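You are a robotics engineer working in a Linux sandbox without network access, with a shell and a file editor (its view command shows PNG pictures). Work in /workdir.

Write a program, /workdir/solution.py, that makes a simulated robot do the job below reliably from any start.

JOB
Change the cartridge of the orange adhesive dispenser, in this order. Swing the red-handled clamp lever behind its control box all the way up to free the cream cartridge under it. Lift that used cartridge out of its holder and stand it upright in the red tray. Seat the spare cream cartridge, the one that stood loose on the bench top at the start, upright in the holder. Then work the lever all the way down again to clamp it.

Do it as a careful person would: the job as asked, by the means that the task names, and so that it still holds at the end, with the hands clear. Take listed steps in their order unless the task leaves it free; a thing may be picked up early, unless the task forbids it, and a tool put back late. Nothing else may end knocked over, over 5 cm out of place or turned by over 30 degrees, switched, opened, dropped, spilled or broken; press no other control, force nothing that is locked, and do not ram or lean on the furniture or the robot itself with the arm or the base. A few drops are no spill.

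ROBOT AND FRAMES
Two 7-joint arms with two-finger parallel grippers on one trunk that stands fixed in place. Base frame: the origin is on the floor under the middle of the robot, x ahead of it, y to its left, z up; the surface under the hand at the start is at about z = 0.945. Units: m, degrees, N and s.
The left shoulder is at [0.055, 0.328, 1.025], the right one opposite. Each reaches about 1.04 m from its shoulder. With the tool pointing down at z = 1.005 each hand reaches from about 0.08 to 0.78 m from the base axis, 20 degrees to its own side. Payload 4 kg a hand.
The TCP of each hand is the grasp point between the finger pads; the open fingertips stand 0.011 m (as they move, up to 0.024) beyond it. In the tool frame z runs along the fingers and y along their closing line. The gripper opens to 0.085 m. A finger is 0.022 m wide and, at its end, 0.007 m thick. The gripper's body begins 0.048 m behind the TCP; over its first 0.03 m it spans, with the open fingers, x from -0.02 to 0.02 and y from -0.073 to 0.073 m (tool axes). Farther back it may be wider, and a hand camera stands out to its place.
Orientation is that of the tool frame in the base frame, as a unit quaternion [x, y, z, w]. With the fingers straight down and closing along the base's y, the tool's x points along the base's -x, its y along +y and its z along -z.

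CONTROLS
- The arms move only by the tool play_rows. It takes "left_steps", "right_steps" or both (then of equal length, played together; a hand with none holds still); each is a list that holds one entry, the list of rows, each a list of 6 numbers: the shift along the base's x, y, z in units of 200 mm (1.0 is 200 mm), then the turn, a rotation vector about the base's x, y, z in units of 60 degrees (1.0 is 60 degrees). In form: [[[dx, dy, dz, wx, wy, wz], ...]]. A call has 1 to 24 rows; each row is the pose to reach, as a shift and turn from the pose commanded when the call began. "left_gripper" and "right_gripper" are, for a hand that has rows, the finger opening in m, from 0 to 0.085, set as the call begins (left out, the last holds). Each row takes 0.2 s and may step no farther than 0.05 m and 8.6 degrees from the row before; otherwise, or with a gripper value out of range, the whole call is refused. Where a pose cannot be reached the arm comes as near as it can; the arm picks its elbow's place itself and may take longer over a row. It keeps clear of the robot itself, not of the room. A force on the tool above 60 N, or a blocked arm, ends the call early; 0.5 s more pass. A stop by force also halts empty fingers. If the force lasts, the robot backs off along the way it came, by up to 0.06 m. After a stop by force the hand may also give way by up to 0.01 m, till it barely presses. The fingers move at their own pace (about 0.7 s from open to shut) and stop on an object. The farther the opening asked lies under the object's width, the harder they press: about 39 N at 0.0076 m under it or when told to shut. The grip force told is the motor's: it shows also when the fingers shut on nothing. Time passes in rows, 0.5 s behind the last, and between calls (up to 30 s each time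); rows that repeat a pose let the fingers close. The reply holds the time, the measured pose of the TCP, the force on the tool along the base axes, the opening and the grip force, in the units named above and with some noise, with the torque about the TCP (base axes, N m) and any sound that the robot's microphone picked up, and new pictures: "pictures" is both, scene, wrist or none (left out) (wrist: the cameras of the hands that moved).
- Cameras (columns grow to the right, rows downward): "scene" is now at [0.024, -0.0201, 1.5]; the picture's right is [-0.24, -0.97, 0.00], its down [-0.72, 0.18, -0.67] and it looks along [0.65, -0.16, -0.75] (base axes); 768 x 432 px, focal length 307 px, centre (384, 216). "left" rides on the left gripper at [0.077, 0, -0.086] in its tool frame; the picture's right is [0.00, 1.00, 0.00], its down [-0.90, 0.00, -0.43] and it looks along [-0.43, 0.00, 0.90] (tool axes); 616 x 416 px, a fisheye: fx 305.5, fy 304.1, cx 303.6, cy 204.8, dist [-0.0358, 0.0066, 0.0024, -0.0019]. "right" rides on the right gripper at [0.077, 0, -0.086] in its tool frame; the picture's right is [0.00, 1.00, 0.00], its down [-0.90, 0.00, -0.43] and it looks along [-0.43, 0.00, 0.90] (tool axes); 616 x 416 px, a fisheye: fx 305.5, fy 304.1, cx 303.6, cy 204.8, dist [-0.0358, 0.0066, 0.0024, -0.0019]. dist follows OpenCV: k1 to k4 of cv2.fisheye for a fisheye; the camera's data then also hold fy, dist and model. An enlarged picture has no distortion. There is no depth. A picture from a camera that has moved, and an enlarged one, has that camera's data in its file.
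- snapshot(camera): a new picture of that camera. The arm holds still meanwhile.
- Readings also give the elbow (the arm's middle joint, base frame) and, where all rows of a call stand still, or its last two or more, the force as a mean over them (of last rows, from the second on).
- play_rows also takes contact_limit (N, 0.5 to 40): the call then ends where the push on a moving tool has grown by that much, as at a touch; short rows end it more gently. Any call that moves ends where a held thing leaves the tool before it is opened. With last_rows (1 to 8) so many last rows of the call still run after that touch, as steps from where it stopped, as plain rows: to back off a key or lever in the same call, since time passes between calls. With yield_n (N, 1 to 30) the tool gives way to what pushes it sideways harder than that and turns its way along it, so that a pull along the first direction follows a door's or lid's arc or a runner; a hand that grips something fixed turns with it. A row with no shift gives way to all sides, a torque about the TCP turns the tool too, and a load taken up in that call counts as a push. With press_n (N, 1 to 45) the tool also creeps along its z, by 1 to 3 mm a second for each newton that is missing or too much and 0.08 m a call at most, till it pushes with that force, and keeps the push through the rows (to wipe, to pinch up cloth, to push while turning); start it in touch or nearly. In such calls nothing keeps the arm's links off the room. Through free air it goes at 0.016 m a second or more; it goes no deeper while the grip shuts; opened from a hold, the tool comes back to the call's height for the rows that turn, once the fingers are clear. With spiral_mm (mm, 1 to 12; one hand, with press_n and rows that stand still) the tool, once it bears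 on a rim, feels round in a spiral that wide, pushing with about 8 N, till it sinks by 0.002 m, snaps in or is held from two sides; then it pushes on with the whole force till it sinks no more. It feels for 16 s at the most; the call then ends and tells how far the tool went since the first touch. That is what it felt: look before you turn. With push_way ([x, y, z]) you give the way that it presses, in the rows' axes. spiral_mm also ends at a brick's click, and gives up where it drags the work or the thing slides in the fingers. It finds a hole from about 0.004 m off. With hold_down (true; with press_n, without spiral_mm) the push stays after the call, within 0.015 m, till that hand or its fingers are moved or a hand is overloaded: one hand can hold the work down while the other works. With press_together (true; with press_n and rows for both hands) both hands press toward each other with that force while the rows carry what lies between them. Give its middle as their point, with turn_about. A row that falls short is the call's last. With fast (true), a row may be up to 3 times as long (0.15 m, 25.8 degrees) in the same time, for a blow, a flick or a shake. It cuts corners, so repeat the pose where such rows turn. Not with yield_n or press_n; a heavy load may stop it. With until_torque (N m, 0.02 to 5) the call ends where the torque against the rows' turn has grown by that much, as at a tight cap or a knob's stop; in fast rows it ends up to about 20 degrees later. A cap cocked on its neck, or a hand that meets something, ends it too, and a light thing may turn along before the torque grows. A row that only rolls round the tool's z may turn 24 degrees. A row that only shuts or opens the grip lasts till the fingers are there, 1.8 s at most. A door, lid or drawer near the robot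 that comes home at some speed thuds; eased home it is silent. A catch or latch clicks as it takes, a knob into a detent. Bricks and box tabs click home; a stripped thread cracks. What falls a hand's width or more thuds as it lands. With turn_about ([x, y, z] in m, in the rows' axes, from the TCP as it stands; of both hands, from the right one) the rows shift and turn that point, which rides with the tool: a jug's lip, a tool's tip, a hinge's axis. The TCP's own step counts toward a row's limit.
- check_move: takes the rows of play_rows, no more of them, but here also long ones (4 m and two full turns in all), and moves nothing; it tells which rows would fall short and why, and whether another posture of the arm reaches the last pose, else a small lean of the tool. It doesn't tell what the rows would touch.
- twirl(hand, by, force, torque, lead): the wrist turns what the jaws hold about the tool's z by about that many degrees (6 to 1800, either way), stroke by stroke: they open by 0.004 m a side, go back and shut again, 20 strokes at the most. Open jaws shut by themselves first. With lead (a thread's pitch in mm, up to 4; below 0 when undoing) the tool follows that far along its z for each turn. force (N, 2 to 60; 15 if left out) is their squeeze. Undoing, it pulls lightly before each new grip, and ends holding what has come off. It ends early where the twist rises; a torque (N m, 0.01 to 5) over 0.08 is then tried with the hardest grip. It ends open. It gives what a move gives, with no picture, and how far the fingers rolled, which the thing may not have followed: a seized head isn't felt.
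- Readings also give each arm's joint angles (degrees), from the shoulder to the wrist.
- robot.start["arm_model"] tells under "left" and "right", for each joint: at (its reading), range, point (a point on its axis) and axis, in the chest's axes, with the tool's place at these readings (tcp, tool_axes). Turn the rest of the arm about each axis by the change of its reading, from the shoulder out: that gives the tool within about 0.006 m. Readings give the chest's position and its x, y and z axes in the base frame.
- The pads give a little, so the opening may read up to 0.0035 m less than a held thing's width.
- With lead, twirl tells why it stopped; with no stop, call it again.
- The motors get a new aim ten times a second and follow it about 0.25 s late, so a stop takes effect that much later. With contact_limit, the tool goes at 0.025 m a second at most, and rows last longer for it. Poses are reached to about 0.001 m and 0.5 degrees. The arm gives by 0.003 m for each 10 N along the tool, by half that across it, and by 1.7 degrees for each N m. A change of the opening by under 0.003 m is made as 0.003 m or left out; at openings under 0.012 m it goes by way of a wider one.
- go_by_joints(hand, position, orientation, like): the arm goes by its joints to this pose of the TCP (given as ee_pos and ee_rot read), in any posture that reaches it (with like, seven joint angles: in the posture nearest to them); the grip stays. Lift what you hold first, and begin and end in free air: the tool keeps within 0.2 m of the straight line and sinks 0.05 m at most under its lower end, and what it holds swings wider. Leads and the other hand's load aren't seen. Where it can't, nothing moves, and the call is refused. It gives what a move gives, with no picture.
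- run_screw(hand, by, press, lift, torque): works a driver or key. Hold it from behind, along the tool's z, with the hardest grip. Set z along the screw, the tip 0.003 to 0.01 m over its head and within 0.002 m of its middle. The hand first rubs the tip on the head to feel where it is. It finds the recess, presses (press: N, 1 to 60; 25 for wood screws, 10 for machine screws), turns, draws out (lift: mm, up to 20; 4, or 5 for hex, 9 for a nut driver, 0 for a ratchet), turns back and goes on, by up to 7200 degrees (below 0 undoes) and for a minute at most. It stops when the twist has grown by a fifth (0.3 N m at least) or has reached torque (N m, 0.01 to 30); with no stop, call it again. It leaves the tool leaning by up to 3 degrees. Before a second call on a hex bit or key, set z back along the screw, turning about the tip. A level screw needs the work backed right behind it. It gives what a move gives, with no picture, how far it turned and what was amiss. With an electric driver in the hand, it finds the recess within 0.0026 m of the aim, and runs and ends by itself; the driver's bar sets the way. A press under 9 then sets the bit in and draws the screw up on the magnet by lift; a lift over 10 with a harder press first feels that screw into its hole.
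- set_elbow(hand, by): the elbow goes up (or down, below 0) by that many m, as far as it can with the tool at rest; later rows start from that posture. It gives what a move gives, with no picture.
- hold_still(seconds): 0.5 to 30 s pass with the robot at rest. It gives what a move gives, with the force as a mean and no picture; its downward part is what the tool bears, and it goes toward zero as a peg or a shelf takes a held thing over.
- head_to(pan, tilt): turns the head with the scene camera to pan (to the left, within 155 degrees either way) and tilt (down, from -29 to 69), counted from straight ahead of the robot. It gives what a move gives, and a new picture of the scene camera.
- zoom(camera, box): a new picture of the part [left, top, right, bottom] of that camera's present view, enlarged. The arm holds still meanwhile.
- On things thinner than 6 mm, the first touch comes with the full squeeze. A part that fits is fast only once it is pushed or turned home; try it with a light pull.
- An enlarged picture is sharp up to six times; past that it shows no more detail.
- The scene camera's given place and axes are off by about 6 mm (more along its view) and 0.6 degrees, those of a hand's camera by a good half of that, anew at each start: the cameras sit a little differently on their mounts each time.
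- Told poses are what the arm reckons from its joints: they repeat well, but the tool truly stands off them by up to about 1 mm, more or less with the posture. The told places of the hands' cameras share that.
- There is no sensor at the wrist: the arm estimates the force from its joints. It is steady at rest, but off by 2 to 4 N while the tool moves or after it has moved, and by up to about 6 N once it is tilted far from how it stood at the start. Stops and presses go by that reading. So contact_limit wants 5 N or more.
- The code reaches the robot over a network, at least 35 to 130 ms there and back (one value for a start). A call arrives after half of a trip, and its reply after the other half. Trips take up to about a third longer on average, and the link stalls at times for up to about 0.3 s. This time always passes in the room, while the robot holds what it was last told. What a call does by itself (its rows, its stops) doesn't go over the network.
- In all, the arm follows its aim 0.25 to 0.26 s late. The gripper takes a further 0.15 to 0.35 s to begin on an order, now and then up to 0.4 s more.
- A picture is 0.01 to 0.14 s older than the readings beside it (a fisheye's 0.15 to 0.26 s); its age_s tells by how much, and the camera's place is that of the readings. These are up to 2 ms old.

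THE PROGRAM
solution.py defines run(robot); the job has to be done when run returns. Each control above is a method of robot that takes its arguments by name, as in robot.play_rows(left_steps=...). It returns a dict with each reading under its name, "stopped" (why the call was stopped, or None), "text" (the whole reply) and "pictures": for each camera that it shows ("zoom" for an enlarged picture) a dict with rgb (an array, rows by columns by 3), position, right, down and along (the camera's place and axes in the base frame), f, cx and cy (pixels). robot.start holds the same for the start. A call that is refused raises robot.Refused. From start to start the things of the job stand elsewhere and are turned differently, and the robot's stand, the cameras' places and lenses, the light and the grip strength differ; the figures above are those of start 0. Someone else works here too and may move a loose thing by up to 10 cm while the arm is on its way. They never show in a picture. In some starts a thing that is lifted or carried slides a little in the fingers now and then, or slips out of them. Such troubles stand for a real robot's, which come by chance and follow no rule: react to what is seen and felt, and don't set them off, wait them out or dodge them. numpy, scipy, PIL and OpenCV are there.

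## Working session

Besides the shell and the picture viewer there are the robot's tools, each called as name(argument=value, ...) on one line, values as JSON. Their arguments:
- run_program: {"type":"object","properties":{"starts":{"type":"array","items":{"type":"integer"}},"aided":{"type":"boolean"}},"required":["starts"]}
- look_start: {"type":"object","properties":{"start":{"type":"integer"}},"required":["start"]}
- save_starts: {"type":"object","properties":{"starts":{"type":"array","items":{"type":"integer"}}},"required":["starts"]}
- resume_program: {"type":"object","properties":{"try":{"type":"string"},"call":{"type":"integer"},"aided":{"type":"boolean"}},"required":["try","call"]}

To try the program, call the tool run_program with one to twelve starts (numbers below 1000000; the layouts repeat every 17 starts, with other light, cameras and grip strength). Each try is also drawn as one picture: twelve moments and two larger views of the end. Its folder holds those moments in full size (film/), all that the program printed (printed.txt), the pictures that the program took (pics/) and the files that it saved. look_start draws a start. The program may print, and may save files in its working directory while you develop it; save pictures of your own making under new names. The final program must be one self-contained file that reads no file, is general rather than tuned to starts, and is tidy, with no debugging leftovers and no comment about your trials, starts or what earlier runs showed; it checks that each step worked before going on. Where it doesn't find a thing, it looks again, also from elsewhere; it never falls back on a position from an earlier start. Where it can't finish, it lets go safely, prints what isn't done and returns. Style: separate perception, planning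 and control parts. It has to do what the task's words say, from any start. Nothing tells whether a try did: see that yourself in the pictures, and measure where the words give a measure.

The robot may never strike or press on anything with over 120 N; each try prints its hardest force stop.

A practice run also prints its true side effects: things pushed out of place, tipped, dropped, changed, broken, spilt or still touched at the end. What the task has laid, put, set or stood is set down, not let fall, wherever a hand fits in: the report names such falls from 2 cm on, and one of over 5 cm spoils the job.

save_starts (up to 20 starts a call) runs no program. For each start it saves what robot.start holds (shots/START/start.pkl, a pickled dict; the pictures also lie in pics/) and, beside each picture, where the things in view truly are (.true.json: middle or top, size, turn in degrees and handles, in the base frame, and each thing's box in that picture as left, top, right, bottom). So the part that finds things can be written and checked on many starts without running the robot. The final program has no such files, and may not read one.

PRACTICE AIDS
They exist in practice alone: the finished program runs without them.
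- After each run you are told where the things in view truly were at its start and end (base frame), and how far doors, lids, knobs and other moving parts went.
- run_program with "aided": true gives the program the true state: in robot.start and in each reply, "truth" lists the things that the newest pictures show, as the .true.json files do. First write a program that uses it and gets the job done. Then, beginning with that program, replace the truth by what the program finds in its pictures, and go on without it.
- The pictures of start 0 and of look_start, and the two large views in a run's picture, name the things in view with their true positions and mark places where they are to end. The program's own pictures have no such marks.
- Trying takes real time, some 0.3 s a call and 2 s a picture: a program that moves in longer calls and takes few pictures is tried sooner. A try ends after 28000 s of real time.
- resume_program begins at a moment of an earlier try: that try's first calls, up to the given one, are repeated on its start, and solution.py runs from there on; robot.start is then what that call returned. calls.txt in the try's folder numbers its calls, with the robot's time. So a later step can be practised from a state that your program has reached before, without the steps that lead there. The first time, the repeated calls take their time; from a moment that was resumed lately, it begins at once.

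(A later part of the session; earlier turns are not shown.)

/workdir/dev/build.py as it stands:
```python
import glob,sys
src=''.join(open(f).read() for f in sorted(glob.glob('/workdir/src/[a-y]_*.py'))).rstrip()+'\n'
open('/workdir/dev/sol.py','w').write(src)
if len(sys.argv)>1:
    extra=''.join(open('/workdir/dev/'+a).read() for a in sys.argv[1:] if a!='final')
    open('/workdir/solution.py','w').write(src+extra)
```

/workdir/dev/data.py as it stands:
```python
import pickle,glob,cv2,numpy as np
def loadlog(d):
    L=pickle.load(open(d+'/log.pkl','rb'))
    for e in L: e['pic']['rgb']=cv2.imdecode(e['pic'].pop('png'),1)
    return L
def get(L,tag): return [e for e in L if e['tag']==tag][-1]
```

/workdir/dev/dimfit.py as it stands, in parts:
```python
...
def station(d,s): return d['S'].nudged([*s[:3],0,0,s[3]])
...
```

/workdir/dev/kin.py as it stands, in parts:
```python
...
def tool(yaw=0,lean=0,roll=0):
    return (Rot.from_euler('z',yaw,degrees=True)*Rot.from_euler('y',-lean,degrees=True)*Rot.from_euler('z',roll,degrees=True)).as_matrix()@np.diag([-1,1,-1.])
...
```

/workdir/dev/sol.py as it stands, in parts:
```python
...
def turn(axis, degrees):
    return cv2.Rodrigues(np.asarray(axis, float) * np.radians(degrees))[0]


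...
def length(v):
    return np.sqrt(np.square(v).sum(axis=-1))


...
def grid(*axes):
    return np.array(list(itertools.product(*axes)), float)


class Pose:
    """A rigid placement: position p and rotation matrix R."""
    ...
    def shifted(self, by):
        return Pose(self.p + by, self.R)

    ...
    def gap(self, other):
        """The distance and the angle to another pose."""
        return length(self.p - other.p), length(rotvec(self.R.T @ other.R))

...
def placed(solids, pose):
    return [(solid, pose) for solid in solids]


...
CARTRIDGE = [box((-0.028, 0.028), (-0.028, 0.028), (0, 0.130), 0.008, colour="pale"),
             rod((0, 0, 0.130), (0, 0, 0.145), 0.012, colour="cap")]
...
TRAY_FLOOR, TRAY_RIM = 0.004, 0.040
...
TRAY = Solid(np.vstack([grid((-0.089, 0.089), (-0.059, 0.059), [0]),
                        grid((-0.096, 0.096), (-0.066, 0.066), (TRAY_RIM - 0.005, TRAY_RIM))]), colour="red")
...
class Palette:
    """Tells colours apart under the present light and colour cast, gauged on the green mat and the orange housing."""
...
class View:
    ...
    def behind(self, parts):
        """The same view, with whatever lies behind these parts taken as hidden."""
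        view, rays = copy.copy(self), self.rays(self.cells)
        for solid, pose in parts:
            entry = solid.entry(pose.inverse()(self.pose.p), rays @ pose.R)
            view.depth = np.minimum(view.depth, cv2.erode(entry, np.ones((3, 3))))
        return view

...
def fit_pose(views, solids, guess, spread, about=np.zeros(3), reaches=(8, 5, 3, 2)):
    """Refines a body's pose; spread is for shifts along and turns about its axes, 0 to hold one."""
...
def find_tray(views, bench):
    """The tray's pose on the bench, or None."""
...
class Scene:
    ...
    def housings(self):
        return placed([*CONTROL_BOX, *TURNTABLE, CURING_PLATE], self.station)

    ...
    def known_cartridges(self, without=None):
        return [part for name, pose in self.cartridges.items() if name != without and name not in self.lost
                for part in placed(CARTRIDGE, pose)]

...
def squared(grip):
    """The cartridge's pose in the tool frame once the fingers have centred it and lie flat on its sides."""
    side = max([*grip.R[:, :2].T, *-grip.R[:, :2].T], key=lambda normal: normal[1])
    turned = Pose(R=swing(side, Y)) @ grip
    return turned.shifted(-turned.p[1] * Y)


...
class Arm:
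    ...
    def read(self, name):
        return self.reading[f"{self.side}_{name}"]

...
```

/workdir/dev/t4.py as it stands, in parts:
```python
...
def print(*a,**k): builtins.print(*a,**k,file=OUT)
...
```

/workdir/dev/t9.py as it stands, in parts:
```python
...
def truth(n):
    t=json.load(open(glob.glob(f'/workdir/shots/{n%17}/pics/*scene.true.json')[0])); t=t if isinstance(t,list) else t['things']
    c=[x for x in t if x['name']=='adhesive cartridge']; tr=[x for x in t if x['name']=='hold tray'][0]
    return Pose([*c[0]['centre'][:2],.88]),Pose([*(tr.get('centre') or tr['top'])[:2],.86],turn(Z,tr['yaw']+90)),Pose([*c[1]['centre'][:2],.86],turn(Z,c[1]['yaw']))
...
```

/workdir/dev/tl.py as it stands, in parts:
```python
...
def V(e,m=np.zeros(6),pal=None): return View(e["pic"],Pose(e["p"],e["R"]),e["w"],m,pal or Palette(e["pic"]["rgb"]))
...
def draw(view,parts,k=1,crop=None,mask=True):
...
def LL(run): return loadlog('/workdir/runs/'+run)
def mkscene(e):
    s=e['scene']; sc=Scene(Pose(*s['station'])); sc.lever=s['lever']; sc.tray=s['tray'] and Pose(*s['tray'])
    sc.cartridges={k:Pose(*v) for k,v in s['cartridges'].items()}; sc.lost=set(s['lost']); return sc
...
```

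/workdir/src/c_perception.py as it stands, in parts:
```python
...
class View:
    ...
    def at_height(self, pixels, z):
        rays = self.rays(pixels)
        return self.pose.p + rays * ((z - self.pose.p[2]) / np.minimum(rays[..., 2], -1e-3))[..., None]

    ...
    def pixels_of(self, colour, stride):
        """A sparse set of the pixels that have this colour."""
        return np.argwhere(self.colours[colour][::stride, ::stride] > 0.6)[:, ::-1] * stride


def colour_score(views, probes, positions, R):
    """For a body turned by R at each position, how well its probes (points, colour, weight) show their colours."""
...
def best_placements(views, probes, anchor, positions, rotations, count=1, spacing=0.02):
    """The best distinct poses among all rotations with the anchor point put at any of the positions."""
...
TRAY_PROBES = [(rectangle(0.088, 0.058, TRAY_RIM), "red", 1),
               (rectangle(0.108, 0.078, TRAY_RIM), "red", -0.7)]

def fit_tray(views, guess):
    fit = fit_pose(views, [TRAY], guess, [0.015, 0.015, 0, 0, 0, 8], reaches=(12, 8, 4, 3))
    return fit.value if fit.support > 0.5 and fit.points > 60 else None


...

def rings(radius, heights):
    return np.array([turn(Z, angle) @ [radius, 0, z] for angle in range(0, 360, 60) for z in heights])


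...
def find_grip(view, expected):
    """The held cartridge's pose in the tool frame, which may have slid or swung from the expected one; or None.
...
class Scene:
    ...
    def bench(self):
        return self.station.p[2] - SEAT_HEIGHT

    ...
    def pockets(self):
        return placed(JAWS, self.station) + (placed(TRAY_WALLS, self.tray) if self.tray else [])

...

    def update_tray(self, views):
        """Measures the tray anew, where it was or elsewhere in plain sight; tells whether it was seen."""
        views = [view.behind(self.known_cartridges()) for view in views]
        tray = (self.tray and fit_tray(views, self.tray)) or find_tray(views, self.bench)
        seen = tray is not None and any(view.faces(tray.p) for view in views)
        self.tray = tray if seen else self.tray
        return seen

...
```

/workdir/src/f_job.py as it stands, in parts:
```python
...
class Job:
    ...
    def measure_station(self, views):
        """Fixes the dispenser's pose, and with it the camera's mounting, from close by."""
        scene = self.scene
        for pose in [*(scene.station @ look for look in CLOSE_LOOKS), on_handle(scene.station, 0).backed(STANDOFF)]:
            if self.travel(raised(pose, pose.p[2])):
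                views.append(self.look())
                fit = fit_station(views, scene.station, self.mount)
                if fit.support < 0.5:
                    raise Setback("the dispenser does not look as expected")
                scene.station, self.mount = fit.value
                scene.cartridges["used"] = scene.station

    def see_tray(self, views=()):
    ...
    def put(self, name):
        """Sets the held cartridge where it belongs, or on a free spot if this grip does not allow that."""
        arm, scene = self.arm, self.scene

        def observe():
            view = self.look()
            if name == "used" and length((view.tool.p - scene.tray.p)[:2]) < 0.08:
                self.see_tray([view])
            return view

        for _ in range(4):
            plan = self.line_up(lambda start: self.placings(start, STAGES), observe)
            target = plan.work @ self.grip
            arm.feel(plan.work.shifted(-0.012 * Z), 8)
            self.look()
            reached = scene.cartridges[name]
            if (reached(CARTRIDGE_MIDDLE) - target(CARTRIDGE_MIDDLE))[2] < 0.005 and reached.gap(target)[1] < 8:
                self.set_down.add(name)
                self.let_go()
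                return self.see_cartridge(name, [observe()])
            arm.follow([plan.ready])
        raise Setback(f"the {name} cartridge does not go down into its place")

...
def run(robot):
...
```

View /workdir/runs/020_start131/film.png

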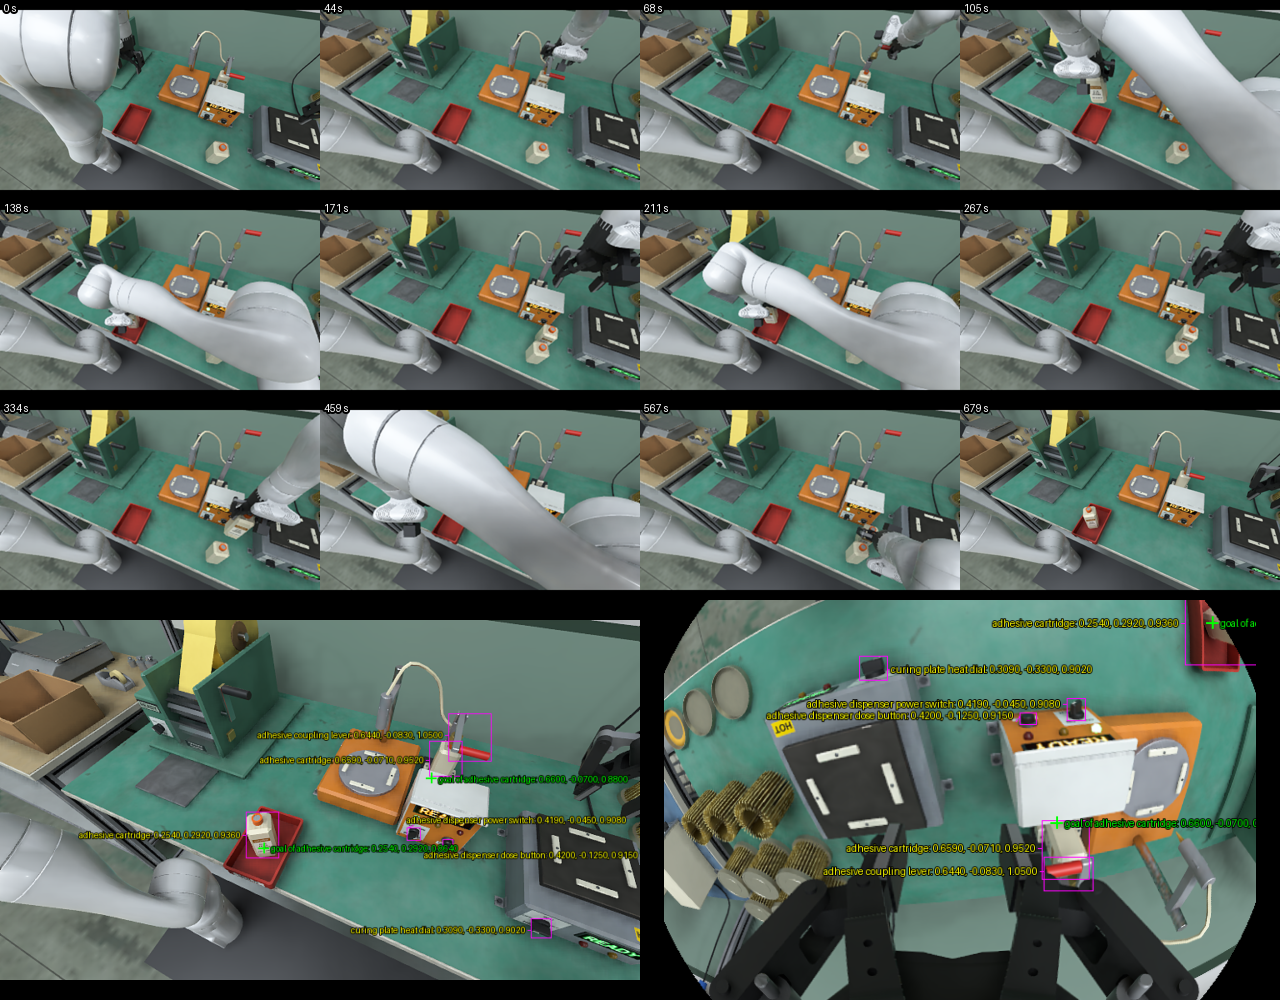

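```bash
cd /workdir/runs/020_start131; ls; ls pics | wc -l; ls pics | head -40; sed -n 55,110p calls.txt | cut -c1-200
```

```text
calls.txt
film
film.png
pics
printed.txt
solution.py
214
000_left.json
000_left.png
000_right.json
000_right.png
000_scene.json
000_scene.png
009_right.json
009_right.png
013_right.json
013_right.png
017_right.json
017_right.png
022_right.json
022_right.png
027_right.json
027_right.png
031_right.json
031_right.png
037_right.json
037_right.png
053_right.json
053_right.png
061_right.json
061_right.png
067_right.json
067_right.png
073_right.json
073_right.png
079_right.json
079_right.png
085_right.json
085_right.png
090_right.json
090_right.png
096_right.json
096_right.png
101_right.json
101_right.png
107_right.json
107_right.png
55 92.9 s snapshot
56 95.1 s play_rows
57 96.2 s hold_still
58 99.4 s play_rows
59 100.4 s hold_still
60 100.5 s snapshot
61 100.8 s check_move
62 105.4 s play_rows
63 107.6 s play_rows
64 108.6 s hold_still
65 108.6 s snapshot
66 108.9 s check_move
67 109.7 s play_rows
68 113.0 s play_rows
69 114.0 s hold_still
70 114.0 s snapshot
71 115.1 s play_rows
72 115.2 s check_move
73 115.9 s play_rows
74 117.0 s hold_still
75 117.0 s snapshot
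76 117.3 s check_move
77 118.0 s play_rows
78 121.3 s play_rows
79 122.3 s hold_still
80 122.4 s snapshot
81 123.5 s play_rows
82 123.5 s check_move
83 124.3 s play_rows
84 125.3 s hold_still
85 125.4 s snapshot
86 125.7 s check_move
87 126.4 s play_rows
88 129.7 s play_rows
89 130.8 s hold_still
90 130.8 s snapshot
91 131.9 s play_rows
92 132.0 s check_move
93 132.7 s play_rows
94 133.8 s hold_still
95 133.8 s snapshot
96 134.1 s check_move
97 134.8 s play_rows
98 138.1 s play_rows
99 139.1 s hold_still
100 139.2 s snapshot
101 140.3 s play_rows
102 140.5 s check_move
103 145.1 s play_rows
104 146.3 s play_rows
105 149.8 s play_rows
106 151.1 s play_rows
107 152.2 s play_rows
108 152.3 s check_move
109 154.3 s play_rows
110 155.5 s go_by_joints
```

```bash
cd /workdir/dev; python build.py dbg.py
```

```text
(no output)
```

run_program(starts=[131], aided=true)

```text
start 131: the program ran to its end; ended at 232 s after 169 calls; force stops 0; side effects: none; picture: runs/021_start131/film.png
truly, at the start (base frame, m): adhesive coupling lever middle [0.644, -0.083, 1.05], turned to 100.1 degrees (shut 0.0, open 103.0); adhesive cartridge middle [0.66, -0.07, 0.953], turned -90.0 degrees; hold tray top [0.254, 0.292, 0.864], turned -87.0 degrees; adhesive cartridge middle [0.252, -0.114, 0.932], turned 14.0 degrees; adhesive holder top [0.66, -0.07, 0.88], turned -90.0 degrees; curing plate heat dial middle [0.309, -0.33, 0.902], turned to -0.0 degrees (shut 0.0, open 180.0); parts tray middle [0.254, 0.292, 0.88], turned -87.0 degrees; adhesive dispenser dose button middle [0.42, -0.125, 0.915], slid to -0.0 (shut 0.0, open 0.005); adhesive turntable middle [0.56, 0.12, 0.929], turned to 0.0 degrees (shut 0.0, open 360.0); adhesive dispenser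 power switch middle [0.419, -0.045, 0.908], turned to 90.0 degrees (shut 0.0, open 90.0); pleating machine crank middle [0.53, 0.665, 1.026], turned to 0.0 degrees (shut 0.0, open 360.0); pleat pack middle [0.491, -0.641, 0.915], turned 90.0 degrees; filter end cap middle [0.255, -0.64, 0.867], turned 90.0 degrees; pleating roller middle [0.53, 0.68, 0.938], turned to 0.0 degrees (shut 0.0, open 360.0); pleating roller carriage middle [0.53, 0.68, 0.938], slid to -0.0 (shut 0.0, open 0.012)
truly, at the end (base frame, m): adhesive coupling lever middle [0.644, -0.083, 1.05], turned to 100.1 degrees (shut 0.0, open 103.0); adhesive cartridge middle [0.215, 0.291, 0.936], turned -47.0 degrees; hold tray top [0.254, 0.292, 0.864], turned -87.0 degrees; adhesive cartridge middle [0.66, -0.071, 0.952], turned 0.0 degrees; adhesive holder top [0.66, -0.07, 0.88], turned -90.0 degrees; adhesive dispenser dose button middle [0.42, -0.125, 0.915], slid to -0.0 (shut 0.0, open 0.005); curing plate heat dial middle [0.309, -0.33, 0.902], turned to -0.0 degrees (shut 0.0, open 180.0); adhesive dispenser power switch middle [0.419, -0.045, 0.908], turned to 90.0 degrees (shut 0.0, open 90.0)
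truly, parts that move: adhesive coupling lever turns from 0 (shut) to 103 (open) degrees: 100.1 at the start, -0 to 100.1 on the way, 100.1 at the end; curing plate heat dial turns from 0 (shut) to 180 (open) degrees: -0 at the start, -0 to -0 on the way, -0 at the end; adhesive dispenser dose button slides from 0 (shut) to 5 (open) mm: -0 at the start, -0 to -0 on the way, -0 at the end; adhesive turntable turns from 0 (shut) to 360 (open) degrees: 0 at the start, 0 to 0 on the way, 0 at the end; adhesive dispenser power switch turns from 0 (shut) to 90 (open) degrees: 90 at the start, 90 to 90 on the way, 90 at the end; pleating machine crank turns from 0 (shut) to 360 (open) degrees: 0 at the start, 0 to 0 on the way, 0 at the end; pleating roller turns from 0 (shut) to 360 (open) degrees: 0 at the start, 0 to 0 on the way, 0 at the end; pleating roller carriage slides from 0 (shut) to 12 (open) mm: -0 at the start, -0 to -0 on the way, -0 at the end
The cartridge is changed and clamped.
```

```bash
cd /workdir/runs/021_start131; sed -n '/^put used/,/^pick spare/p' out.txt | cut -c1-260
```

```text
put used
   play t108.2 n20  p[0.273, 0.2313, 1.2038] F[-0.2, -0.2, -2.4] w0.056/43.2 q[74, 37, -11, 29, 25, 103, 127]  
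   play t110.2 n7  p[0.2544, 0.288, 1.0322] F[0.4, -2.1, -2.3] w0.056/43.3 q[76, 41, -10, 54, 24, 76, 116]  
  look 11 [0.2542 0.2881 1.032 ] a[  8. -18.  23.] | held [ 0.0382 -0.0001  0.1061] tilt 0.3 | T [([0.254, 0.289, 0.99], 0), ([0.252, -0.114, 0.932], 0)]
   update_tray True 0.1s [0.254 0.291 0.856]
   play t112.6 n1  p[0.254, 0.2902, 1.032] F[-0.9, -2.0, -1.3] w0.056/43.0 q[76, 41, -10, 53, 24, 77, 116]  
   play t116.0 n15 {'contact_limit': 8} p[0.2542, 0.2908, 0.9788] F[1.2, -2.4, -0.7] w0.056/43.1 q[76, 42, -10, 61, 26, 69, 112] stopped in row 14 (right hand): the force on the tool changed by as much as was asked; the commanded pose now lies on the row's lin
  look 12 [0.254  0.291  0.9791] a[  8. -18.  22.] | held [ 0.0388 -0.0001  0.1059] tilt 0.4 | T [([0.254, 0.291, 0.937], 1), ([0.252, -0.114, 0.932], 0)]
   play t118.2 n2  p[0.2546, 0.2903, 1.032] F[1.0, -1.5, -3.8] w0.056/43.5 q[76, 41, -11, 53, 25, 77, 116]  
   play t119.0 n1  p[0.2536, 0.2906, 1.0332] F[0.3, -1.5, -2.3] w0.056/43.0 q[76, 41, -11, 53, 25, 77, 116]  
  look 13 [0.2535 0.2908 1.0325] a[  8. -19.  23.] | held [0.0391 0.0002 0.1059] tilt 0.2 | T [([0.254, 0.292, 0.99], 0), ([0.252, -0.114, 0.932], 0)]
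   update_tray True 0.0s [0.254 0.291 0.856]
   play t121.1 n1  p[0.2551, 0.2898, 1.0321] F[0.1, -1.7, -1.9] w0.056/43.6 q[76, 41, -11, 54, 25, 76, 115]  
   play t124.5 n15 {'contact_limit': 8} p[0.2546, 0.2907, 0.9788] F[0.7, -1.2, -0.8] w0.056/43.0 q[76, 42, -11, 60, 26, 69, 112] stopped in row 14 (right hand): the force on the tool changed by as much as was asked; the commanded pose now lies on the row's lin
  look 14 [0.2546 0.2907 0.9788] a[  8. -19.  23.] | held [0.0387 0.     0.1059] tilt 0.2 | T [([0.255, 0.291, 0.937], 0), ([0.252, -0.114, 0.932], 0)]
   play t126.7 n2  p[0.2541, 0.2893, 1.0326] F[0.7, -3.0, -3.5] w0.056/42.9 q[76, 41, -12, 54, 26, 76, 115]  
   play t127.5 n1  p[0.2539, 0.2904, 1.0314] F[0.1, -3.4, -1.6] w0.056/43.0 q[75, 41, -12, 53, 26, 77, 115]  
  look 15 [0.2542 0.2906 1.0321] a[  8. -18.  23.] | held [0.039  0.0002 0.1057] tilt 0.2 | T [([0.254, 0.291, 0.99], 0), ([0.252, -0.114, 0.932], 0)]
   update_tray True 0.1s [0.254 0.291 0.856]
   play t129.6 n1  p[0.2543, 0.2909, 1.0316] F[-0.7, -1.5, -1.7] w0.056/43.2 q[76, 42, -12, 53, 26, 78, 115]  
   play t133.0 n15 {'contact_limit': 8} p[0.2546, 0.2903, 0.9787] F[-0.9, -1.7, -0.3] w0.056/42.8 q[75, 42, -12, 61, 27, 69, 112] stopped in row 14 (right hand): the force on the tool changed by as much as was asked; the commanded pose now lies on the row's li
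  look 16 [0.2547 0.2904 0.9787] a[  8. -19.  22.] | held [ 0.039  -0.0001  0.1059] tilt 0.0 | T [([0.255, 0.291, 0.937], 0), ([0.252, -0.114, 0.932], 0)]
   play t135.3 n2  p[0.2539, 0.2898, 1.032] F[1.0, -1.4, -2.3] w0.056/43.4 q[75, 41, -12, 54, 27, 77, 114]  
   play t136.3 n1  p[0.2547, 0.2909, 1.0324] F[-1.0, -1.7, -2.9] w0.056/42.7 q[75, 41, -12, 53, 26, 77, 115]  
  look 17 [0.2544 0.2908 1.0328] a[  8. -18.  23.] | held [0.0389 0.0001 0.1058] tilt 0.1 | T [([0.254, 0.292, 0.991], 0), ([0.252, -0.114, 0.932], 0)]
   update_tray True 0.2s [0.218 0.29  0.862]
   play t138.7 n2  p[0.2182, 0.2894, 1.0382] F[0.8, -2.1, -2.2] w0.056/43.5 q[76, 38, -16, 58, 27, 74, 120]  
  look 18 [0.2187 0.2895 1.038 ] a[ 11. -17.  32.] | held [0.0388 0.0003 0.1057] tilt 0.2 | T [([0.219, 0.29, 0.996], 0), ([0.252, -0.114, 0.932], 0)]
   update_tray True 0.0s [0.215 0.29  0.862]
   play t141.1 n2  p[0.2148, 0.2889, 1.0383] F[0.4, -2.0, -1.7] w0.056/43.5 q[72, 36, -19, 62, 27, 70, 130]  
  look 19 [0.215  0.289  1.0383] a[ 14. -15.  42.] | held [0.0388 0.0003 0.1057] tilt 0.1 | T [([0.215, 0.29, 0.996], 0), ([0.252, -0.114, 0.932], 0)]
   update_tray True 0.0s [0.216 0.29  0.862]
   play t143.2 n1  p[0.2159, 0.2895, 1.038] F[1.1, -2.4, -1.5] w0.056/43.3 q[72, 36, -19, 62, 27, 70, 130]  
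   play t146.8 n15 {'contact_limit': 8} p[0.2156, 0.2902, 0.9785] F[-0.1, -2.5, 0.6] w0.056/43.5 q[72, 38, -18, 70, 29, 61, 126] stopped in row 15 (right hand): the force on the tool changed by as much as was asked; the commanded pose now lies on the row's lin
  look 20 [0.2157 0.2903 0.9785] a[ 14. -15.  42.] | held [0.0384 0.0002 0.1057] tilt 0.1 | T [([0.216, 0.291, 0.937], 0), ([0.252, -0.114, 0.932], 0)]
let_go
   play t149.3 n2 {'right_gripper': 0.08} p[0.2156, 0.2897, 0.9786] F[-0.1, -1.2, 0.3] w0.0804/0.1 q[72, 38, -18, 70, 29, 61, 126]  
   play t150.5 n3  p[0.1964, 0.2714, 1.0488] F[0.9, -1.6, 2.0] w0.0804/0.1 q[73, 33, -20, 66, 27, 70, 127]  
  look 21 [0.1963 0.2716 1.0491] a[ 14. -15.  42.]  | T [([0.215, 0.291, 0.936], 0), ([0.252, -0.114, 0.932], 0)]
   update_tray True 0.0s [0.214 0.29  0.862]
   update_cartridge True 0.1s {'used': ([0.2151, 0.29, 0.9383], 0, 43), 'spare': ([0.2535, -0.1157, 0.9276], 0, 14)}
pick spare
```

```bash
cd /workdir/runs/020_start131; python - <<'E'
import cv2,numpy as np,json
ims=[]
for n in ['061','067','073','079']:
    pass
import glob
fs=sorted(glob.glob('pics/*_right.png'))
print([f[5:8] for f in fs[:22]])
sel=[f for f in fs if f[5:8] in('061','067','073','079')]
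for f in sel:
    print(f,json.load(open(f[:-3]+'json'))['position'])
ims=[cv2.imread(f) for f in sel]
cv2.imwrite('/workdir/dev/m131.png',np.vstack([np.hstack(ims[:2]),np.hstack(ims[2:])]))
E
```

```text
['000', '009', '013', '017', '022', '027', '031', '037', '053', '061', '067', '073', '079', '085', '090', '096', '101', '107', '112', '118', '134', '138']
pics/061_right.png [0.5316, -0.0708, 1.1194]
pics/067_right.png [0.5574, -0.0702, 1.0489]
pics/073_right.png [0.5572, -0.0706, 1.1083]
pics/079_right.png [0.1585, 0.2483, 1.086]
```

```bash
cd /workdir/dev; cat tl.py; cat replay.py | head -60
```

```text
from sol import *
from data import *
from draw import save
import pickle,time,sys
np.set_printoptions(precision=4,suppress=True,linewidth=170)
D2,M=pickle.load(open('/workdir/dev/dims.pkl','rb'))
def V(e,m=np.zeros(6),pal=None): return View(e["pic"],Pose(e["p"],e["R"]),e["w"],m,pal or Palette(e["pic"]["rgb"]))
def tstation(L):
    lev=[t for t in get(L,'station_b')['truth'] if 'lever' in t['name']][0]; return Pose(np.array(lev['pivot'])+[-0.075,0,-0.175])
def draw(view,parts,k=1,crop=None,mask=True):
    h,w=view.rgb.shape[:2]; crop=crop or (0,0,w,h)
    rgb=view.rgb.copy()
    if mask:
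        m=cv2.resize(np.isfinite(view.depth).astype(np.uint8),(w,h),interpolation=cv2.INTER_NEAREST)>0; rgb[m]=rgb[m]*0.75+[0,0,60]
    im=cv2.resize(rgb.astype(np.uint8)[crop[1]:crop[3],crop[0]:crop[2]],None,fx=k,fy=k,interpolation=cv2.INTER_CUBIC)
    for _,uv,n,o in visible_edges(view,parts):
        for p,oo in zip(uv,o): cv2.circle(im,tuple(np.round(((p-crop[:2]+0.5)*k-0.5)*8).astype(int).tolist()),6,(255,255,0) if oo else (0,0,255),-1,cv2.LINE_AA,3)
    return im
RUNS=sorted(d.split('/')[-2] for d in glob.glob('/workdir/runs/00[45]*/log.pkl'))

def LL(run): return loadlog('/workdir/runs/'+run)
def mkscene(e):
    s=e['scene']; sc=Scene(Pose(*s['station'])); sc.lever=s['lever']; sc.tray=s['tray'] and Pose(*s['tray'])
    sc.cartridges={k:Pose(*v) for k,v in s['cartridges'].items()}; sc.lost=set(s['lost']); return sc
def why(sc,name):
    c=sc.cartridges[name]; obs=sc.obstacles(name); hand=hand_points(AROUND_CARTRIDGE)
    print('cartridge rel',sc.station.inverse()(c(.065*Z)),'axis',c.R[:,2].round(2))
    for (slant, height, back, cost), yaw, roll in itertools.product(HOLDS, [a+b for a in range(0, 360, 90) for b in (0,-15,15)], (0,)):
        tool = c @ Pose(height * Z, hand_rotation(yaw, slant, roll)).backed(back)
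        if tool.R[2,2]<-0.4:
            ps=[tool.backed(p*STANDOFF) for p in (0,.3,.6,1)]
            d=np.array([clearance(np.array([p(hand) for p in ps]),[o]).min(axis=0) for o in obs]); i,j=np.unravel_index(d.argmin(),d.shape)
            print(slant,yaw,roll,attitude(tool).round(),int(in_reach(tool)),int(in_reach(ps[-1])),length(stretch(tool)).round(3),round(wrist_bend(ps[-1])),d.min().round(3),sc.station.inverse()(obs[i][1](obs[i][0].middle)).round(2),hand[j].round(2))
"""Replays the perception on logged pictures, optionally recoloured."""
from t9 import *
import sol,multiprocessing as mp,warnings; warnings.simplefilter('ignore')
np.set_printoptions(precision=2)
def recolour(rgb,ev,cast,rng):
    x=(rgb/255.)**2.2; lin=x/np.maximum(1-0.8*x**2,.05)**.5*ev; y=lin/(1+0.8*lin**2)**.5
    return np.clip(np.minimum(y,1)**(1/2.2)*255*cast+rng.normal(0,1.5,rgb.shape),0,255).astype(np.uint8)
CASES={'asis':(1,(1,1,1)),'bright-cyan':(2.2,(.86,1,1.08)),'bright-warm':(2.2,(1.06,1,.85)),'dark-blue':(.45,(.9,1,1.15)),'dark-magenta':(.45,(1.12,.93,1.05))}
def one(arg):
    run,case=arg; n=int(run.split('start')[1]); st,tr,sp=truth(n); L=loadlog(run); rng=np.random.default_rng(0)
    if case!='asis':
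        for e in L: e['pic']['rgb']=recolour(e['pic']['rgb'],*CASES[case],rng)
    pal=Palette(L[0]['pic']['rgb']); out=dict(scale=round(float(pal.hue_scale),2)); k=sum(1 for e in L if not e['scene']); views=[V(e,pal=pal) for e in L[:k]]
    s=None
    for j in range(2,k+1):
        s=s or find_station(views[:j])
    out['st']=s and round(1e3*length(s.p-st.p)); sc=Scene(s or st); views=[v.behind(sc.housings()) for v in views]
    first=[e for e in L[k:] if 'spare' not in e['scene']['cartridges'] or not e['scene']['tray']]; sp_f=None
    for e in first:
        v=V(e,pal=pal).behind(sc.housings()); views.append(v); sc.update_tray([v]) or sc.update_tray(views)
        for p in sc.new_cartridges(views,True) or sc.new_cartridges([v],True):
            if apart(p,sc.station)>.08: sp_f=sp_f or p
    out['tray']=sc.tray and round(1e3*length(sc.tray.p-tr.p)); out['spare']=sp_f and round(1e3*length(sp_f.p-sp.p))
    sup={'grip':[],'cart':[],'lever':[]}; last=[]; fe=sol.fit_edges
    def spy(*a,**k): r=fe(*a,**k); last.append(r.support); return r
    sol.fit_edges=spy
    for e,nx in zip(L,L[1:]+L[-1:]):
        if not e['scene'] or e['scene']['lost'] or not e['mount'].any(): continue
        sc=mkscene(e); v=V(e,e['mount'],pal); last.clear()
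        if e['held']:
            g=find_grip(v.behind(sc.pockets()),squared(Pose(*e['grip']))); sup['grip'].append(max(last or [1]) if g else 0)
        elif abs(attitude(v.tool)[2]+90)<3 and v.tool.p[2]>1.05 and v.tool.p[0]>.5:
            a=lever_angle(v.behind(sc.housings()),sc.station); sup['lever'].append(last[-1] if a is not None else 0)
        elif sc.lever>50:
            for nm,p in sc.cartridges.items():
                if length(p(.112*Z)-v.tool.p)<.1 and length(p(.112*Z)-v.tool.p)>.05:
                    ok=sc.update_cartridge(nm,v.behind(sc.housings())); sup['cart'].append(max(last) if ok else 0)
    sol.fit_edges=fe
    out.update({k:round(min(v),2) for k,v in sup.items() if v}); return n,case,out
if __name__=='__main__':
    runs=sorted(glob.glob('/workdir/runs/'+sys.argv[1])); cases=sys.argv[2:] or list(CASES)
    with mp.Pool(2) as P:
        for c in cases:
            R=P.map(one,[(r,c) for r in runs]); print(c)
            for key in('scale','st','tray','spare','grip','cart','lever'): print('  %-6s'%key,*['%5s'%o.get(key,'-') for _,_,o in R])
```

```bash
cd /workdir/dev; cat t9.py | head -20; cat > q1.py <<'E'
from t9 import *
import sol
L=LL('021_start131'); pal=Palette(L[0]['pic']['rgb']); st,tr,sp=truth(131)
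ims=[]
for i in (15,17):
    e=L[i]; sc=mkscene(e); g=Pose(*e['grip']); v=V(e,e['mount'],pal); v=v.behind(placed(CARTRIDGE,v.tool@g)).behind(sc.housings())
    print(i,'station',sc.station.p,'true',st.p,'tray',sc.tray.p,sc.tray.yaw,tr.p,tr.yaw)
    for z in (0.856,0.860,0.862):
        f=fit_pose([v],[TRAY],Pose([*sc.tray.p[:2],z],sc.tray.R),[0.015,0.015,0,0,0,8],reaches=(12,8,4,3)); print(z,f.value.p,f.support,f.points)
    t=find_tray([v],sc.bench); f=fit_pose([v],[TRAY],t,[0.015,0.015,0,0,0,8],reaches=(12,8,4,3)); print('find',t.p,f.support,f.points)
    if i==17: ims=[draw(v,placed([TRAY],tr)),draw(v,placed([TRAY],t))]
cv2.imwrite('m131.png',np.hstack(ims)[...,::-1])
E
python q1.py
```

```text
from tl import *
import json,os
def truth(n):
    t=json.load(open(glob.glob(f'/workdir/shots/{n%17}/pics/*scene.true.json')[0])); t=t if isinstance(t,list) else t['things']
    c=[x for x in t if x['name']=='adhesive cartridge']; tr=[x for x in t if x['name']=='hold tray'][0]
    return Pose([*c[0]['centre'][:2],.88]),Pose([*(tr.get('centre') or tr['top'])[:2],.86],turn(Z,tr['yaw']+90)),Pose([*c[1]['centre'][:2],.86],turn(Z,c[1]['yaw']))
if __name__=='__main__':
  np.set_printoptions(precision=2)
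  for run in sorted(glob.glob('/workdir/runs/01[34]_*')):
    n=int(run.split('start')[1]); st,tr,sp=truth(n); L=loadlog(run); mats=[]
    for e in L:
        px=e['pic']['rgb'].reshape(-1,3).astype(float); mats.append(np.median(px[(px[:,1]>1.3*px[:,0])&(px[:,1]>60)],0))
    mats=np.array(mats); print(n,np.median(mats,0),'g/r',np.percentile(mats[:,1]/mats[:,0],[0,50,100]).round(2),'b/g',np.percentile(mats[:,2]/mats[:,1],[0,50,100]).round(2),'G',np.percentile(mats[:,1],[0,100]).round(),end=' ')
    g=np.array([90,140,115])/np.median(mats[:3],0); g/=g[1]; D={}
    for e in L[:5]:
        v=V(e); rays=v.rays(np.stack(np.mgrid[0:416,0:616][::-1],-1)); rgb=v.rgb*g
        for so,p,col in[(TURNTABLE[0],st,'or'),(TRAY,tr,'r'),(CARTRIDGE[1],sp,'cap')]:
            m=np.isfinite(so.entry(p.inverse()(v.pose.p),rays@p.R)); P=rgb[m]; P=P[(P[:,2]<.5*P[:,0])&(P[:,0]>50)]
            D.setdefault(col,[]).extend((P[:,1]-P[:,2])/(P[:,0]-P[:,2]))
    print(*[f'{k} {np.percentile(v,[10,50,90])}' for k,v in D.items() if len(v)])
15 station [ 0.6589 -0.0708  0.8816] true [ 0.66 -0.07  0.88] tray [0.2539 0.2907 0.8556] 2.735786882677831 [0.254 0.292 0.86 ] 3.0000000000000004
0.856 [0.2529 0.2931 0.856 ] 0.4369045498123305 93
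0.86 [0.2538 0.2919 0.86  ] 0.8817204301075269 93
0.862 [0.2538 0.2918 0.862 ] 0.9468085106382979 94
find [0.2181 0.2901 0.8616] 0.8277357569585243 80
17 station [ 0.6589 -0.0708  0.8816] true [ 0.66 -0.07  0.88] tray [0.2541 0.2908 0.8556] 2.80980862182028 [0.254 0.292 0.86 ] 3.0000000000000004
0.856 [0.2531 0.2929 0.856 ] 0.45758147884867956 93
0.86 [0.254  0.2917 0.86  ] 0.9032258064516129 93
0.862 [0.2539 0.2916 0.862 ] 0.9468085106382979 94
find [0.2178 0.2899 0.8616] 0.854467170650949 79
```

View /workdir/dev/m131.png

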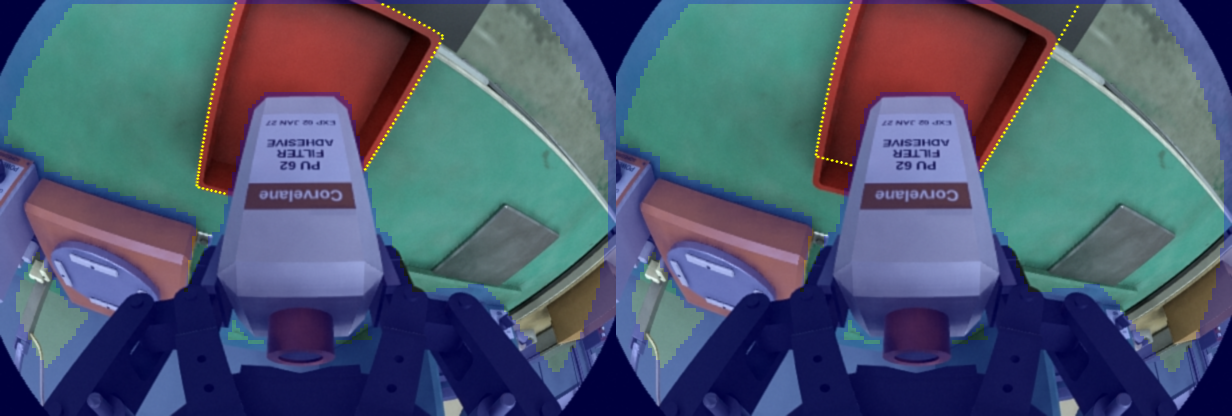

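```bash
cd /workdir; rm -rf src_bak3; cp -r src src_bak3; python - <<'E'
import re
p='src/c_perception.py'; s=open(p).read()
old=s[s.index('def fit_tray(views, guess):'):s.index('def rings(radius')]
new='''def find_tray(views, bench, last):
    """The tray's pose on the bench, or None. Where the views leave it open, its last pose is preferred."""
    def merit(fit):
        unmoved = last is not None and length(fit.value.p - last.p) < 0.008
        return fit.support + colour_score(views, TRAY_PROBES, fit.value.p[None], fit.value.R)[0] + 0.05 * unmoved

    red = np.vstack([view.at_height(view.pixels_of("red", 6), bench + TRAY_RIM / 2) for view in views])
    cells = np.unique(np.round(red[length(red[:, :2]) < 1.0] / 0.012), axis=0)
    middles = np.unique((cells[:, None] + grid((-4, 0, 4), (-4, 0, 4), [0])).reshape(-1, 3), axis=0) * 0.012
    middles[:, 2] = bench
    yaws = [turn(Z, yaw) for yaw in range(-90, 90, 10)]
    guesses = best_placements(views, TRAY_PROBES, np.zeros(3), middles, yaws, count=8, spacing=0.015)
    guesses += [Pose([*last.p[:2], bench], last.R)] if last else []
    fits = [fit_pose(views, [TRAY], guess, [0.015, 0.015, 0.002, 0, 0, 8], reaches=(12, 8, 4, 3)) for guess in guesses]
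    fits = [fit for fit in fits if fit.support > 0.5 and fit.points > 60]
    return max(fits, key=merit).value if fits else None


'''
s=s.replace(old,new)
s=s.replace('''        tray = (self.tray and fit_tray(views, self.tray)) or find_tray(views, self.bench)
''','''        tray = find_tray(views, self.bench, self.tray)
''')
s=s.replace('''    def update_tray(self, views):''','''    def update_station(self, station):
        """Takes a better pose of the loaded dispenser, and with it a better height for what stands on the bench."""
        rise = (station.p[2] - self.station.p[2]) * Z
        self.station, self.tray = station, self.tray.shifted(rise)
        self.cartridges = {"used": station, "spare": self.cartridges["spare"].shifted(rise)}

    def update_tray(self, views):''')
open(p,'w').write(s)
p='src/f_job.py'; s=open(p).read()
s=s.replace('''                scene.station, self.mount = fit.value
                scene.cartridges["used"] = scene.station
''','''                station, self.mount = fit.value
                scene.update_station(station)
''')
s=s.replace("[2] < 0.005 and reached.gap(target)[1] < 8","[2] < 0.010 and reached.gap(target)[1] < 8")
open(p,'w').write(s)
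E
cd dev; python build.py; grep -n fit_tray *.py ../src/*.py; cat slides.py; cat > q2.py <<'E'
"""update_tray on all logged views that face the tray, from the true or a displaced last pose"""
from t9 import *
import multiprocessing as mp,warnings; warnings.simplefilter('ignore')
def one(run):
    n=int(run.split('start')[1]); st,tr,sp=truth(n); L=loadlog(run); pal=Palette(L[0]['pic']['rgb']); rng=np.random.default_rng(n); out=[]
    for i,e in enumerate(L):
        if not e['scene'] or not e['mount'].any() or e['scene']['lost']: continue
        v=V(e,e['mount'],pal)
        if length((v.tool.p-tr.p)[:2])>0.17 or v.tool.p[2]>1.3: continue
        sc=mkscene(e)
        if e['held']:
            g=Pose(*e['grip']); g=find_grip(v.behind(sc.pockets()),squared(g)) or g; sc.cartridges[e['held']]=v.tool@g; v=v.behind(placed(CARTRIDGE,v.tool@g))
        v=v.behind(sc.housings()); res=[]
        for d in (0*X,0.04*tr.R[:,0],-0.07*tr.R[:,0],0.06*tr.R[:,1]):
            sc.tray=tr.shifted(d); t=time.process_time(); ok=sc.update_tray([v]); res.append(round(1e3*length((sc.tray.p-tr.p)[:2])) if ok else None)
        out.append((i,round(1e3*length((v.tool.p-tr.p)[:2])),res,round(time.process_time()-t,1)))
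    return run.split('/')[-1],out
if __name__=='__main__':
    with mp.Pool(2) as P:
        for r,o in P.imap(one,sorted(sum([glob.glob('/workdir/runs/'+a) for a in sys.argv[1:]],[]))): print(r,*[f'{i}:{d}mm{res}' for i,d,res,t in o],max([t for *_,t in o] or [0]))
E
python q2.py '019_*' '021_*' '014_*'
```

```text
sim.py:124:    S.Palette=lambda x:1; S.View,S.find_grip,S.fit_cartridge,S.find_cartridges,S.fit_tray,S.Job.survey,S.Job.swing_lever=V,find_grip,fit_cartridge,find_cartridges,tray,survey,swing_lever
sol_old.py:501:def fit_tray(views, guess):
sol_old.py:514:    return next(filter(None, (fit_tray(views, guess) for guess in guesses)), None)
sol_old.py:622:        tray = (self.tray and fit_tray(views, self.tray)) or find_tray(views, self.bench)
import sys,glob,re,numpy as np
for d in sorted(glob.glob('/workdir/runs/'+sys.argv[1])):
    out=[];last=None
    for l in open(d+'/out.txt'):
        if l.startswith('pick'): last=None
        m=re.search(r'look (\d+) \[(.*?)\].*held \[(.*?)\] tilt ([\d.]+)',l)
        if m:
            g=np.array(m[3].split(),float); 
            if last is None: last=np.array([.0383,0,.1052]) if float(m[4])<30 else g
            if np.linalg.norm(g-last)>.004: out.append('look%s z%.2f d%s tilt%s'%(m[1],float(m[2].split()[2]),((g-last)*1e3).round().astype(int).tolist(),m[4]))
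            last=g
        if 'left the tool' in l or l.startswith('DROP '): out.append(('OUT ' if 'left' in l else 'DROP ')+re.search(r'\[([-\d. ,]*)\]',l)[1])
    if out: print(d.split('/')[-1],*out,sep=' | ')
014_start100 11:3mm[1, 1, 1, 1] 12:21mm[37, 37, 37, 37] 13:22mm[0, 29, 29, 29] 14:5mm[1, 1, 1, 1] 23:76mm[1, 1, 1, 1] 24:75mm[1, 1, 1, 1] 0.2
014_start101 11:3mm[1, 1, 1, 1] 12:2mm[2, 2, 2, 2] 13:24mm[2, 2, 2, 2] 0.2
014_start102 11:3mm[1, 1, 1, 1] 12:1mm[1, 1, 1, 1] 13:26mm[1, 1, 1, 1] 22:13mm[1, 1, 1, 1] 23:13mm[1, 1, 1, 1] 0.2
014_start103 11:2mm[2, 2, 2, 2] 12:1mm[2, 2, 2, 2] 13:23mm[2, 2, 2, 2] 22:96mm[2, 2, 2, 2] 37:97mm[2, 2, 2, 2] 38:97mm[2, 2, 2, 2] 0.3
014_start104 11:4mm[3, 3, 3, 3] 12:3mm[3, 3, 3, 3] 13:22mm[3, 3, 3, 3] 22:93mm[3, 3, 3, 3] 23:93mm[3, 3, 3, 3] 0.3
014_start105 0
014_start106 11:5mm[0, 0, 0, 0] 12:2mm[1, 1, 1, 1] 13:20mm[0, 0, 0, 0] 23:97mm[0, 0, 0, 0] 24:96mm[0, 0, 0, 0] 0.3
014_start107 11:6mm[0, 0, 0, 0] 12:1mm[0, 0, 0, 0] 13:27mm[1, 1, 1, 1] 22:97mm[0, 0, 0, 0] 23:97mm[0, 0, 0, 0] 0.3
014_start108 11:5mm[1, 1, 1, 1] 12:1mm[0, 0, 0, 0] 13:25mm[1, 1, 1, 1] 22:96mm[5, 5, 5, 5] 23:96mm[5, 5, 5, 5] 0.3
014_start109 11:2mm[1, 1, 1, 1] 12:1mm[1, 1, 1, 1] 13:24mm[1, 1, 1, 1] 22:12mm[1, 1, 1, 1] 23:12mm[1, 1, 1, 1] 0.2
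014_start110 11:5mm[0, 29, 29, 29] 12:4mm[9, 9, 9, 9] 13:21mm[1, 1, 1, 1] 0.2
014_start111 11:3mm[1, 1, 1, 1] 12:1mm[1, 1, 1, 1] 13:25mm[1, 1, 1, 1] 21:98mm[6, 6, 6, 6] 30:98mm[7, 7, 7, 7] 31:98mm[7, 7, 7, 7] 0.3
019_start105 11:2mm[1, 1, 1, 1] 12:2mm[1, 1, 1, 1] 13:23mm[1, 1, 1, 1] 22:11mm[0, 0, 0, 0] 23:11mm[0, 0, 0, 0] 0.2
019_start112 11:3mm[1, 1, 1, 1] 12:2mm[0, 0, 0, 0] 13:25mm[1, 1, 1, 1] 22:97mm[1, 1, 1, 1] 23:97mm[1, 1, 1, 1] 0.3
019_start113 11:2mm[1, 1, 1, 1] 12:4mm[1, 1, 1, 1] 13:29mm[1, 1, 1, 1] 22:87mm[1, 1, 1, 1] 23:87mm[1, 1, 1, 1] 0.3
019_start114 11:1mm[0, 0, 0, 0] 12:2mm[0, 0, 0, 0] 13:24mm[0, 0, 0, 0] 22:98mm[0, 0, 0, 0] 23:98mm[1, 1, 1, 1] 0.3
019_start115 11:6mm[1, 1, 1, 1] 12:2mm[1, 1, 1, 1] 13:26mm[1, 1, 1, 1] 22:98mm[1, 1, 1, 1] 23:98mm[1, 1, 1, 1] 0.3
019_start116 11:1mm[1, 1, 1, 1] 12:1mm[1, 1, 1, 1] 13:25mm[1, 1, 1, 1] 23:13mm[1, 1, 1, 1] 24:13mm[1, 1, 1, 1] 0.3
019_start117 11:2mm[0, 30, 30, 30] 12:1mm[1, 1, 1, 1] 13:26mm[0, 0, 0, 0] 22:14mm[0, 0, 0, 0] 23:14mm[0, 0, 0, 0] 0.3
019_start118 11:9mm[1, 1, 1, 1] 12:1mm[1, 1, 1, 1] 13:26mm[1, 1, 1, 1] 0.3
019_start119 15:12mm[0, 0, 0, 0] 20:21mm[None, None, None, None] 21:13mm[None, None, None, None] 22:18mm[None, None, None, None] 26:166mm[None, None, None, None] 30:1mm[1, 1, 1, 1] 31:1mm[1, 1, 1, 1] 32:26mm[1, 1, 1, 1] 41:12mm[1, 1, 1, 1] 42:12mm[0, 0, 0, 0] 0.3
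019_start120 11:3mm[1, 1, 1, 1] 12:1mm[1, 1, 1, 1] 13:25mm[0, 0, 0, 0] 22:97mm[1, 1, 1, 1] 23:97mm[1, 1, 1, 1] 0.3
019_start121 11:1mm[0, 0, 0, 0] 12:1mm[1, 1, 1, 1] 13:25mm[1, 1, 1, 1] 22:97mm[1, 1, 1, 1] 23:97mm[1, 1, 1, 1] 0.3
019_start122 11:4mm[1, 1, 1, 1] 12:1mm[1, 1, 1, 1] 13:26mm[2, 2, 2, 2] 22:14mm[1, 1, 1, 1] 23:14mm[1, 1, 1, 1] 0.3
021_start131 11:4mm[0, 0, 0, 0] 12:1mm[0, 0, 0, 0] 13:1mm[0, 0, 0, 0] 14:1mm[0, 0, 0, 0] 15:1mm[0, 0, 0, 0] 16:2mm[0, 0, 0, 0] 17:1mm[0, 0, 0, 0] 18:35mm[1, 1, 1, 1] 19:39mm[1, 1, 1, 1] 20:38mm[0, 0, 0, 0] 21:61mm[0, 0, 0, 0] 30:135mm[1, 1, 1, 1] 31:135mm[1, 1, 1, 1] 0.3
```

```bash
cd /workdir/dev; cat > q1.py <<'E'
from t9 import *
import sol
ims=[]
for run,i in [('014_start100',12),('014_start100',13),('014_start110',11),('019_start117',11)]:
    L=LL(run); pal=Palette(L[0]['pic']['rgb']); st,tr,sp=truth(int(run[-3:]))
    e=L[i]; sc=mkscene(e); v=V(e,e['mount'],pal)
    if e['held']:
        g=Pose(*e['grip']); g=find_grip(v.behind(sc.pockets()),squared(g)); sc.cartridges[e['held']]=v.tool@g
    v=v.behind(sc.housings()).behind(sc.known_cartridges())
    t=find_tray([v],sc.bench,None)
    for nm,q in(('true',Pose([*tr.p[:2],sc.bench],tr.R)),('found',t)):
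        f=fit_pose([v],[TRAY],q,[0.015,0.015,0.002,0,0,8],reaches=(12,8,4,3)); print(run,i,nm,f.value.p-tr.p,round(f.support,2),f.points,colour_score([v],TRAY_PROBES,f.value.p[None],f.value.R))
    im=draw(v,placed([TRAY],t)); im[v.colours['red']>.5]=im[v.colours['red']>.5]*.6+[100,0,0]; ims.append(im)
cv2.imwrite('m131.png',np.vstack([np.hstack(ims[:2]),np.hstack(ims[2:])])[...,::-1])
E
python q1.py
```

```text
014_start100 12 true [ 0.     -0.0001 -0.0005] 0.97 78 [0.7143]
014_start100 12 found [ 0.036   0.009  -0.0005] 0.96 78 [0.7983]
014_start100 13 true [-0.      0.0001 -0.0006] 1.0 78 [0.7447]
014_start100 13 found [ 0.0283  0.0073 -0.0006] 1.0 80 [0.814]
014_start110 11 true [-0.0002  0.0005 -0.0025] 1.0 80 [0.7143]
014_start110 11 found [-0.0249 -0.0106 -0.0024] 0.97 77 [0.7143]
019_start117 11 true [-0.      0.0001 -0.0007] 0.98 89 [0.7303]
019_start117 11 found [-0.0231 -0.0057 -0.0006] 0.96 83 [0.7447]
```

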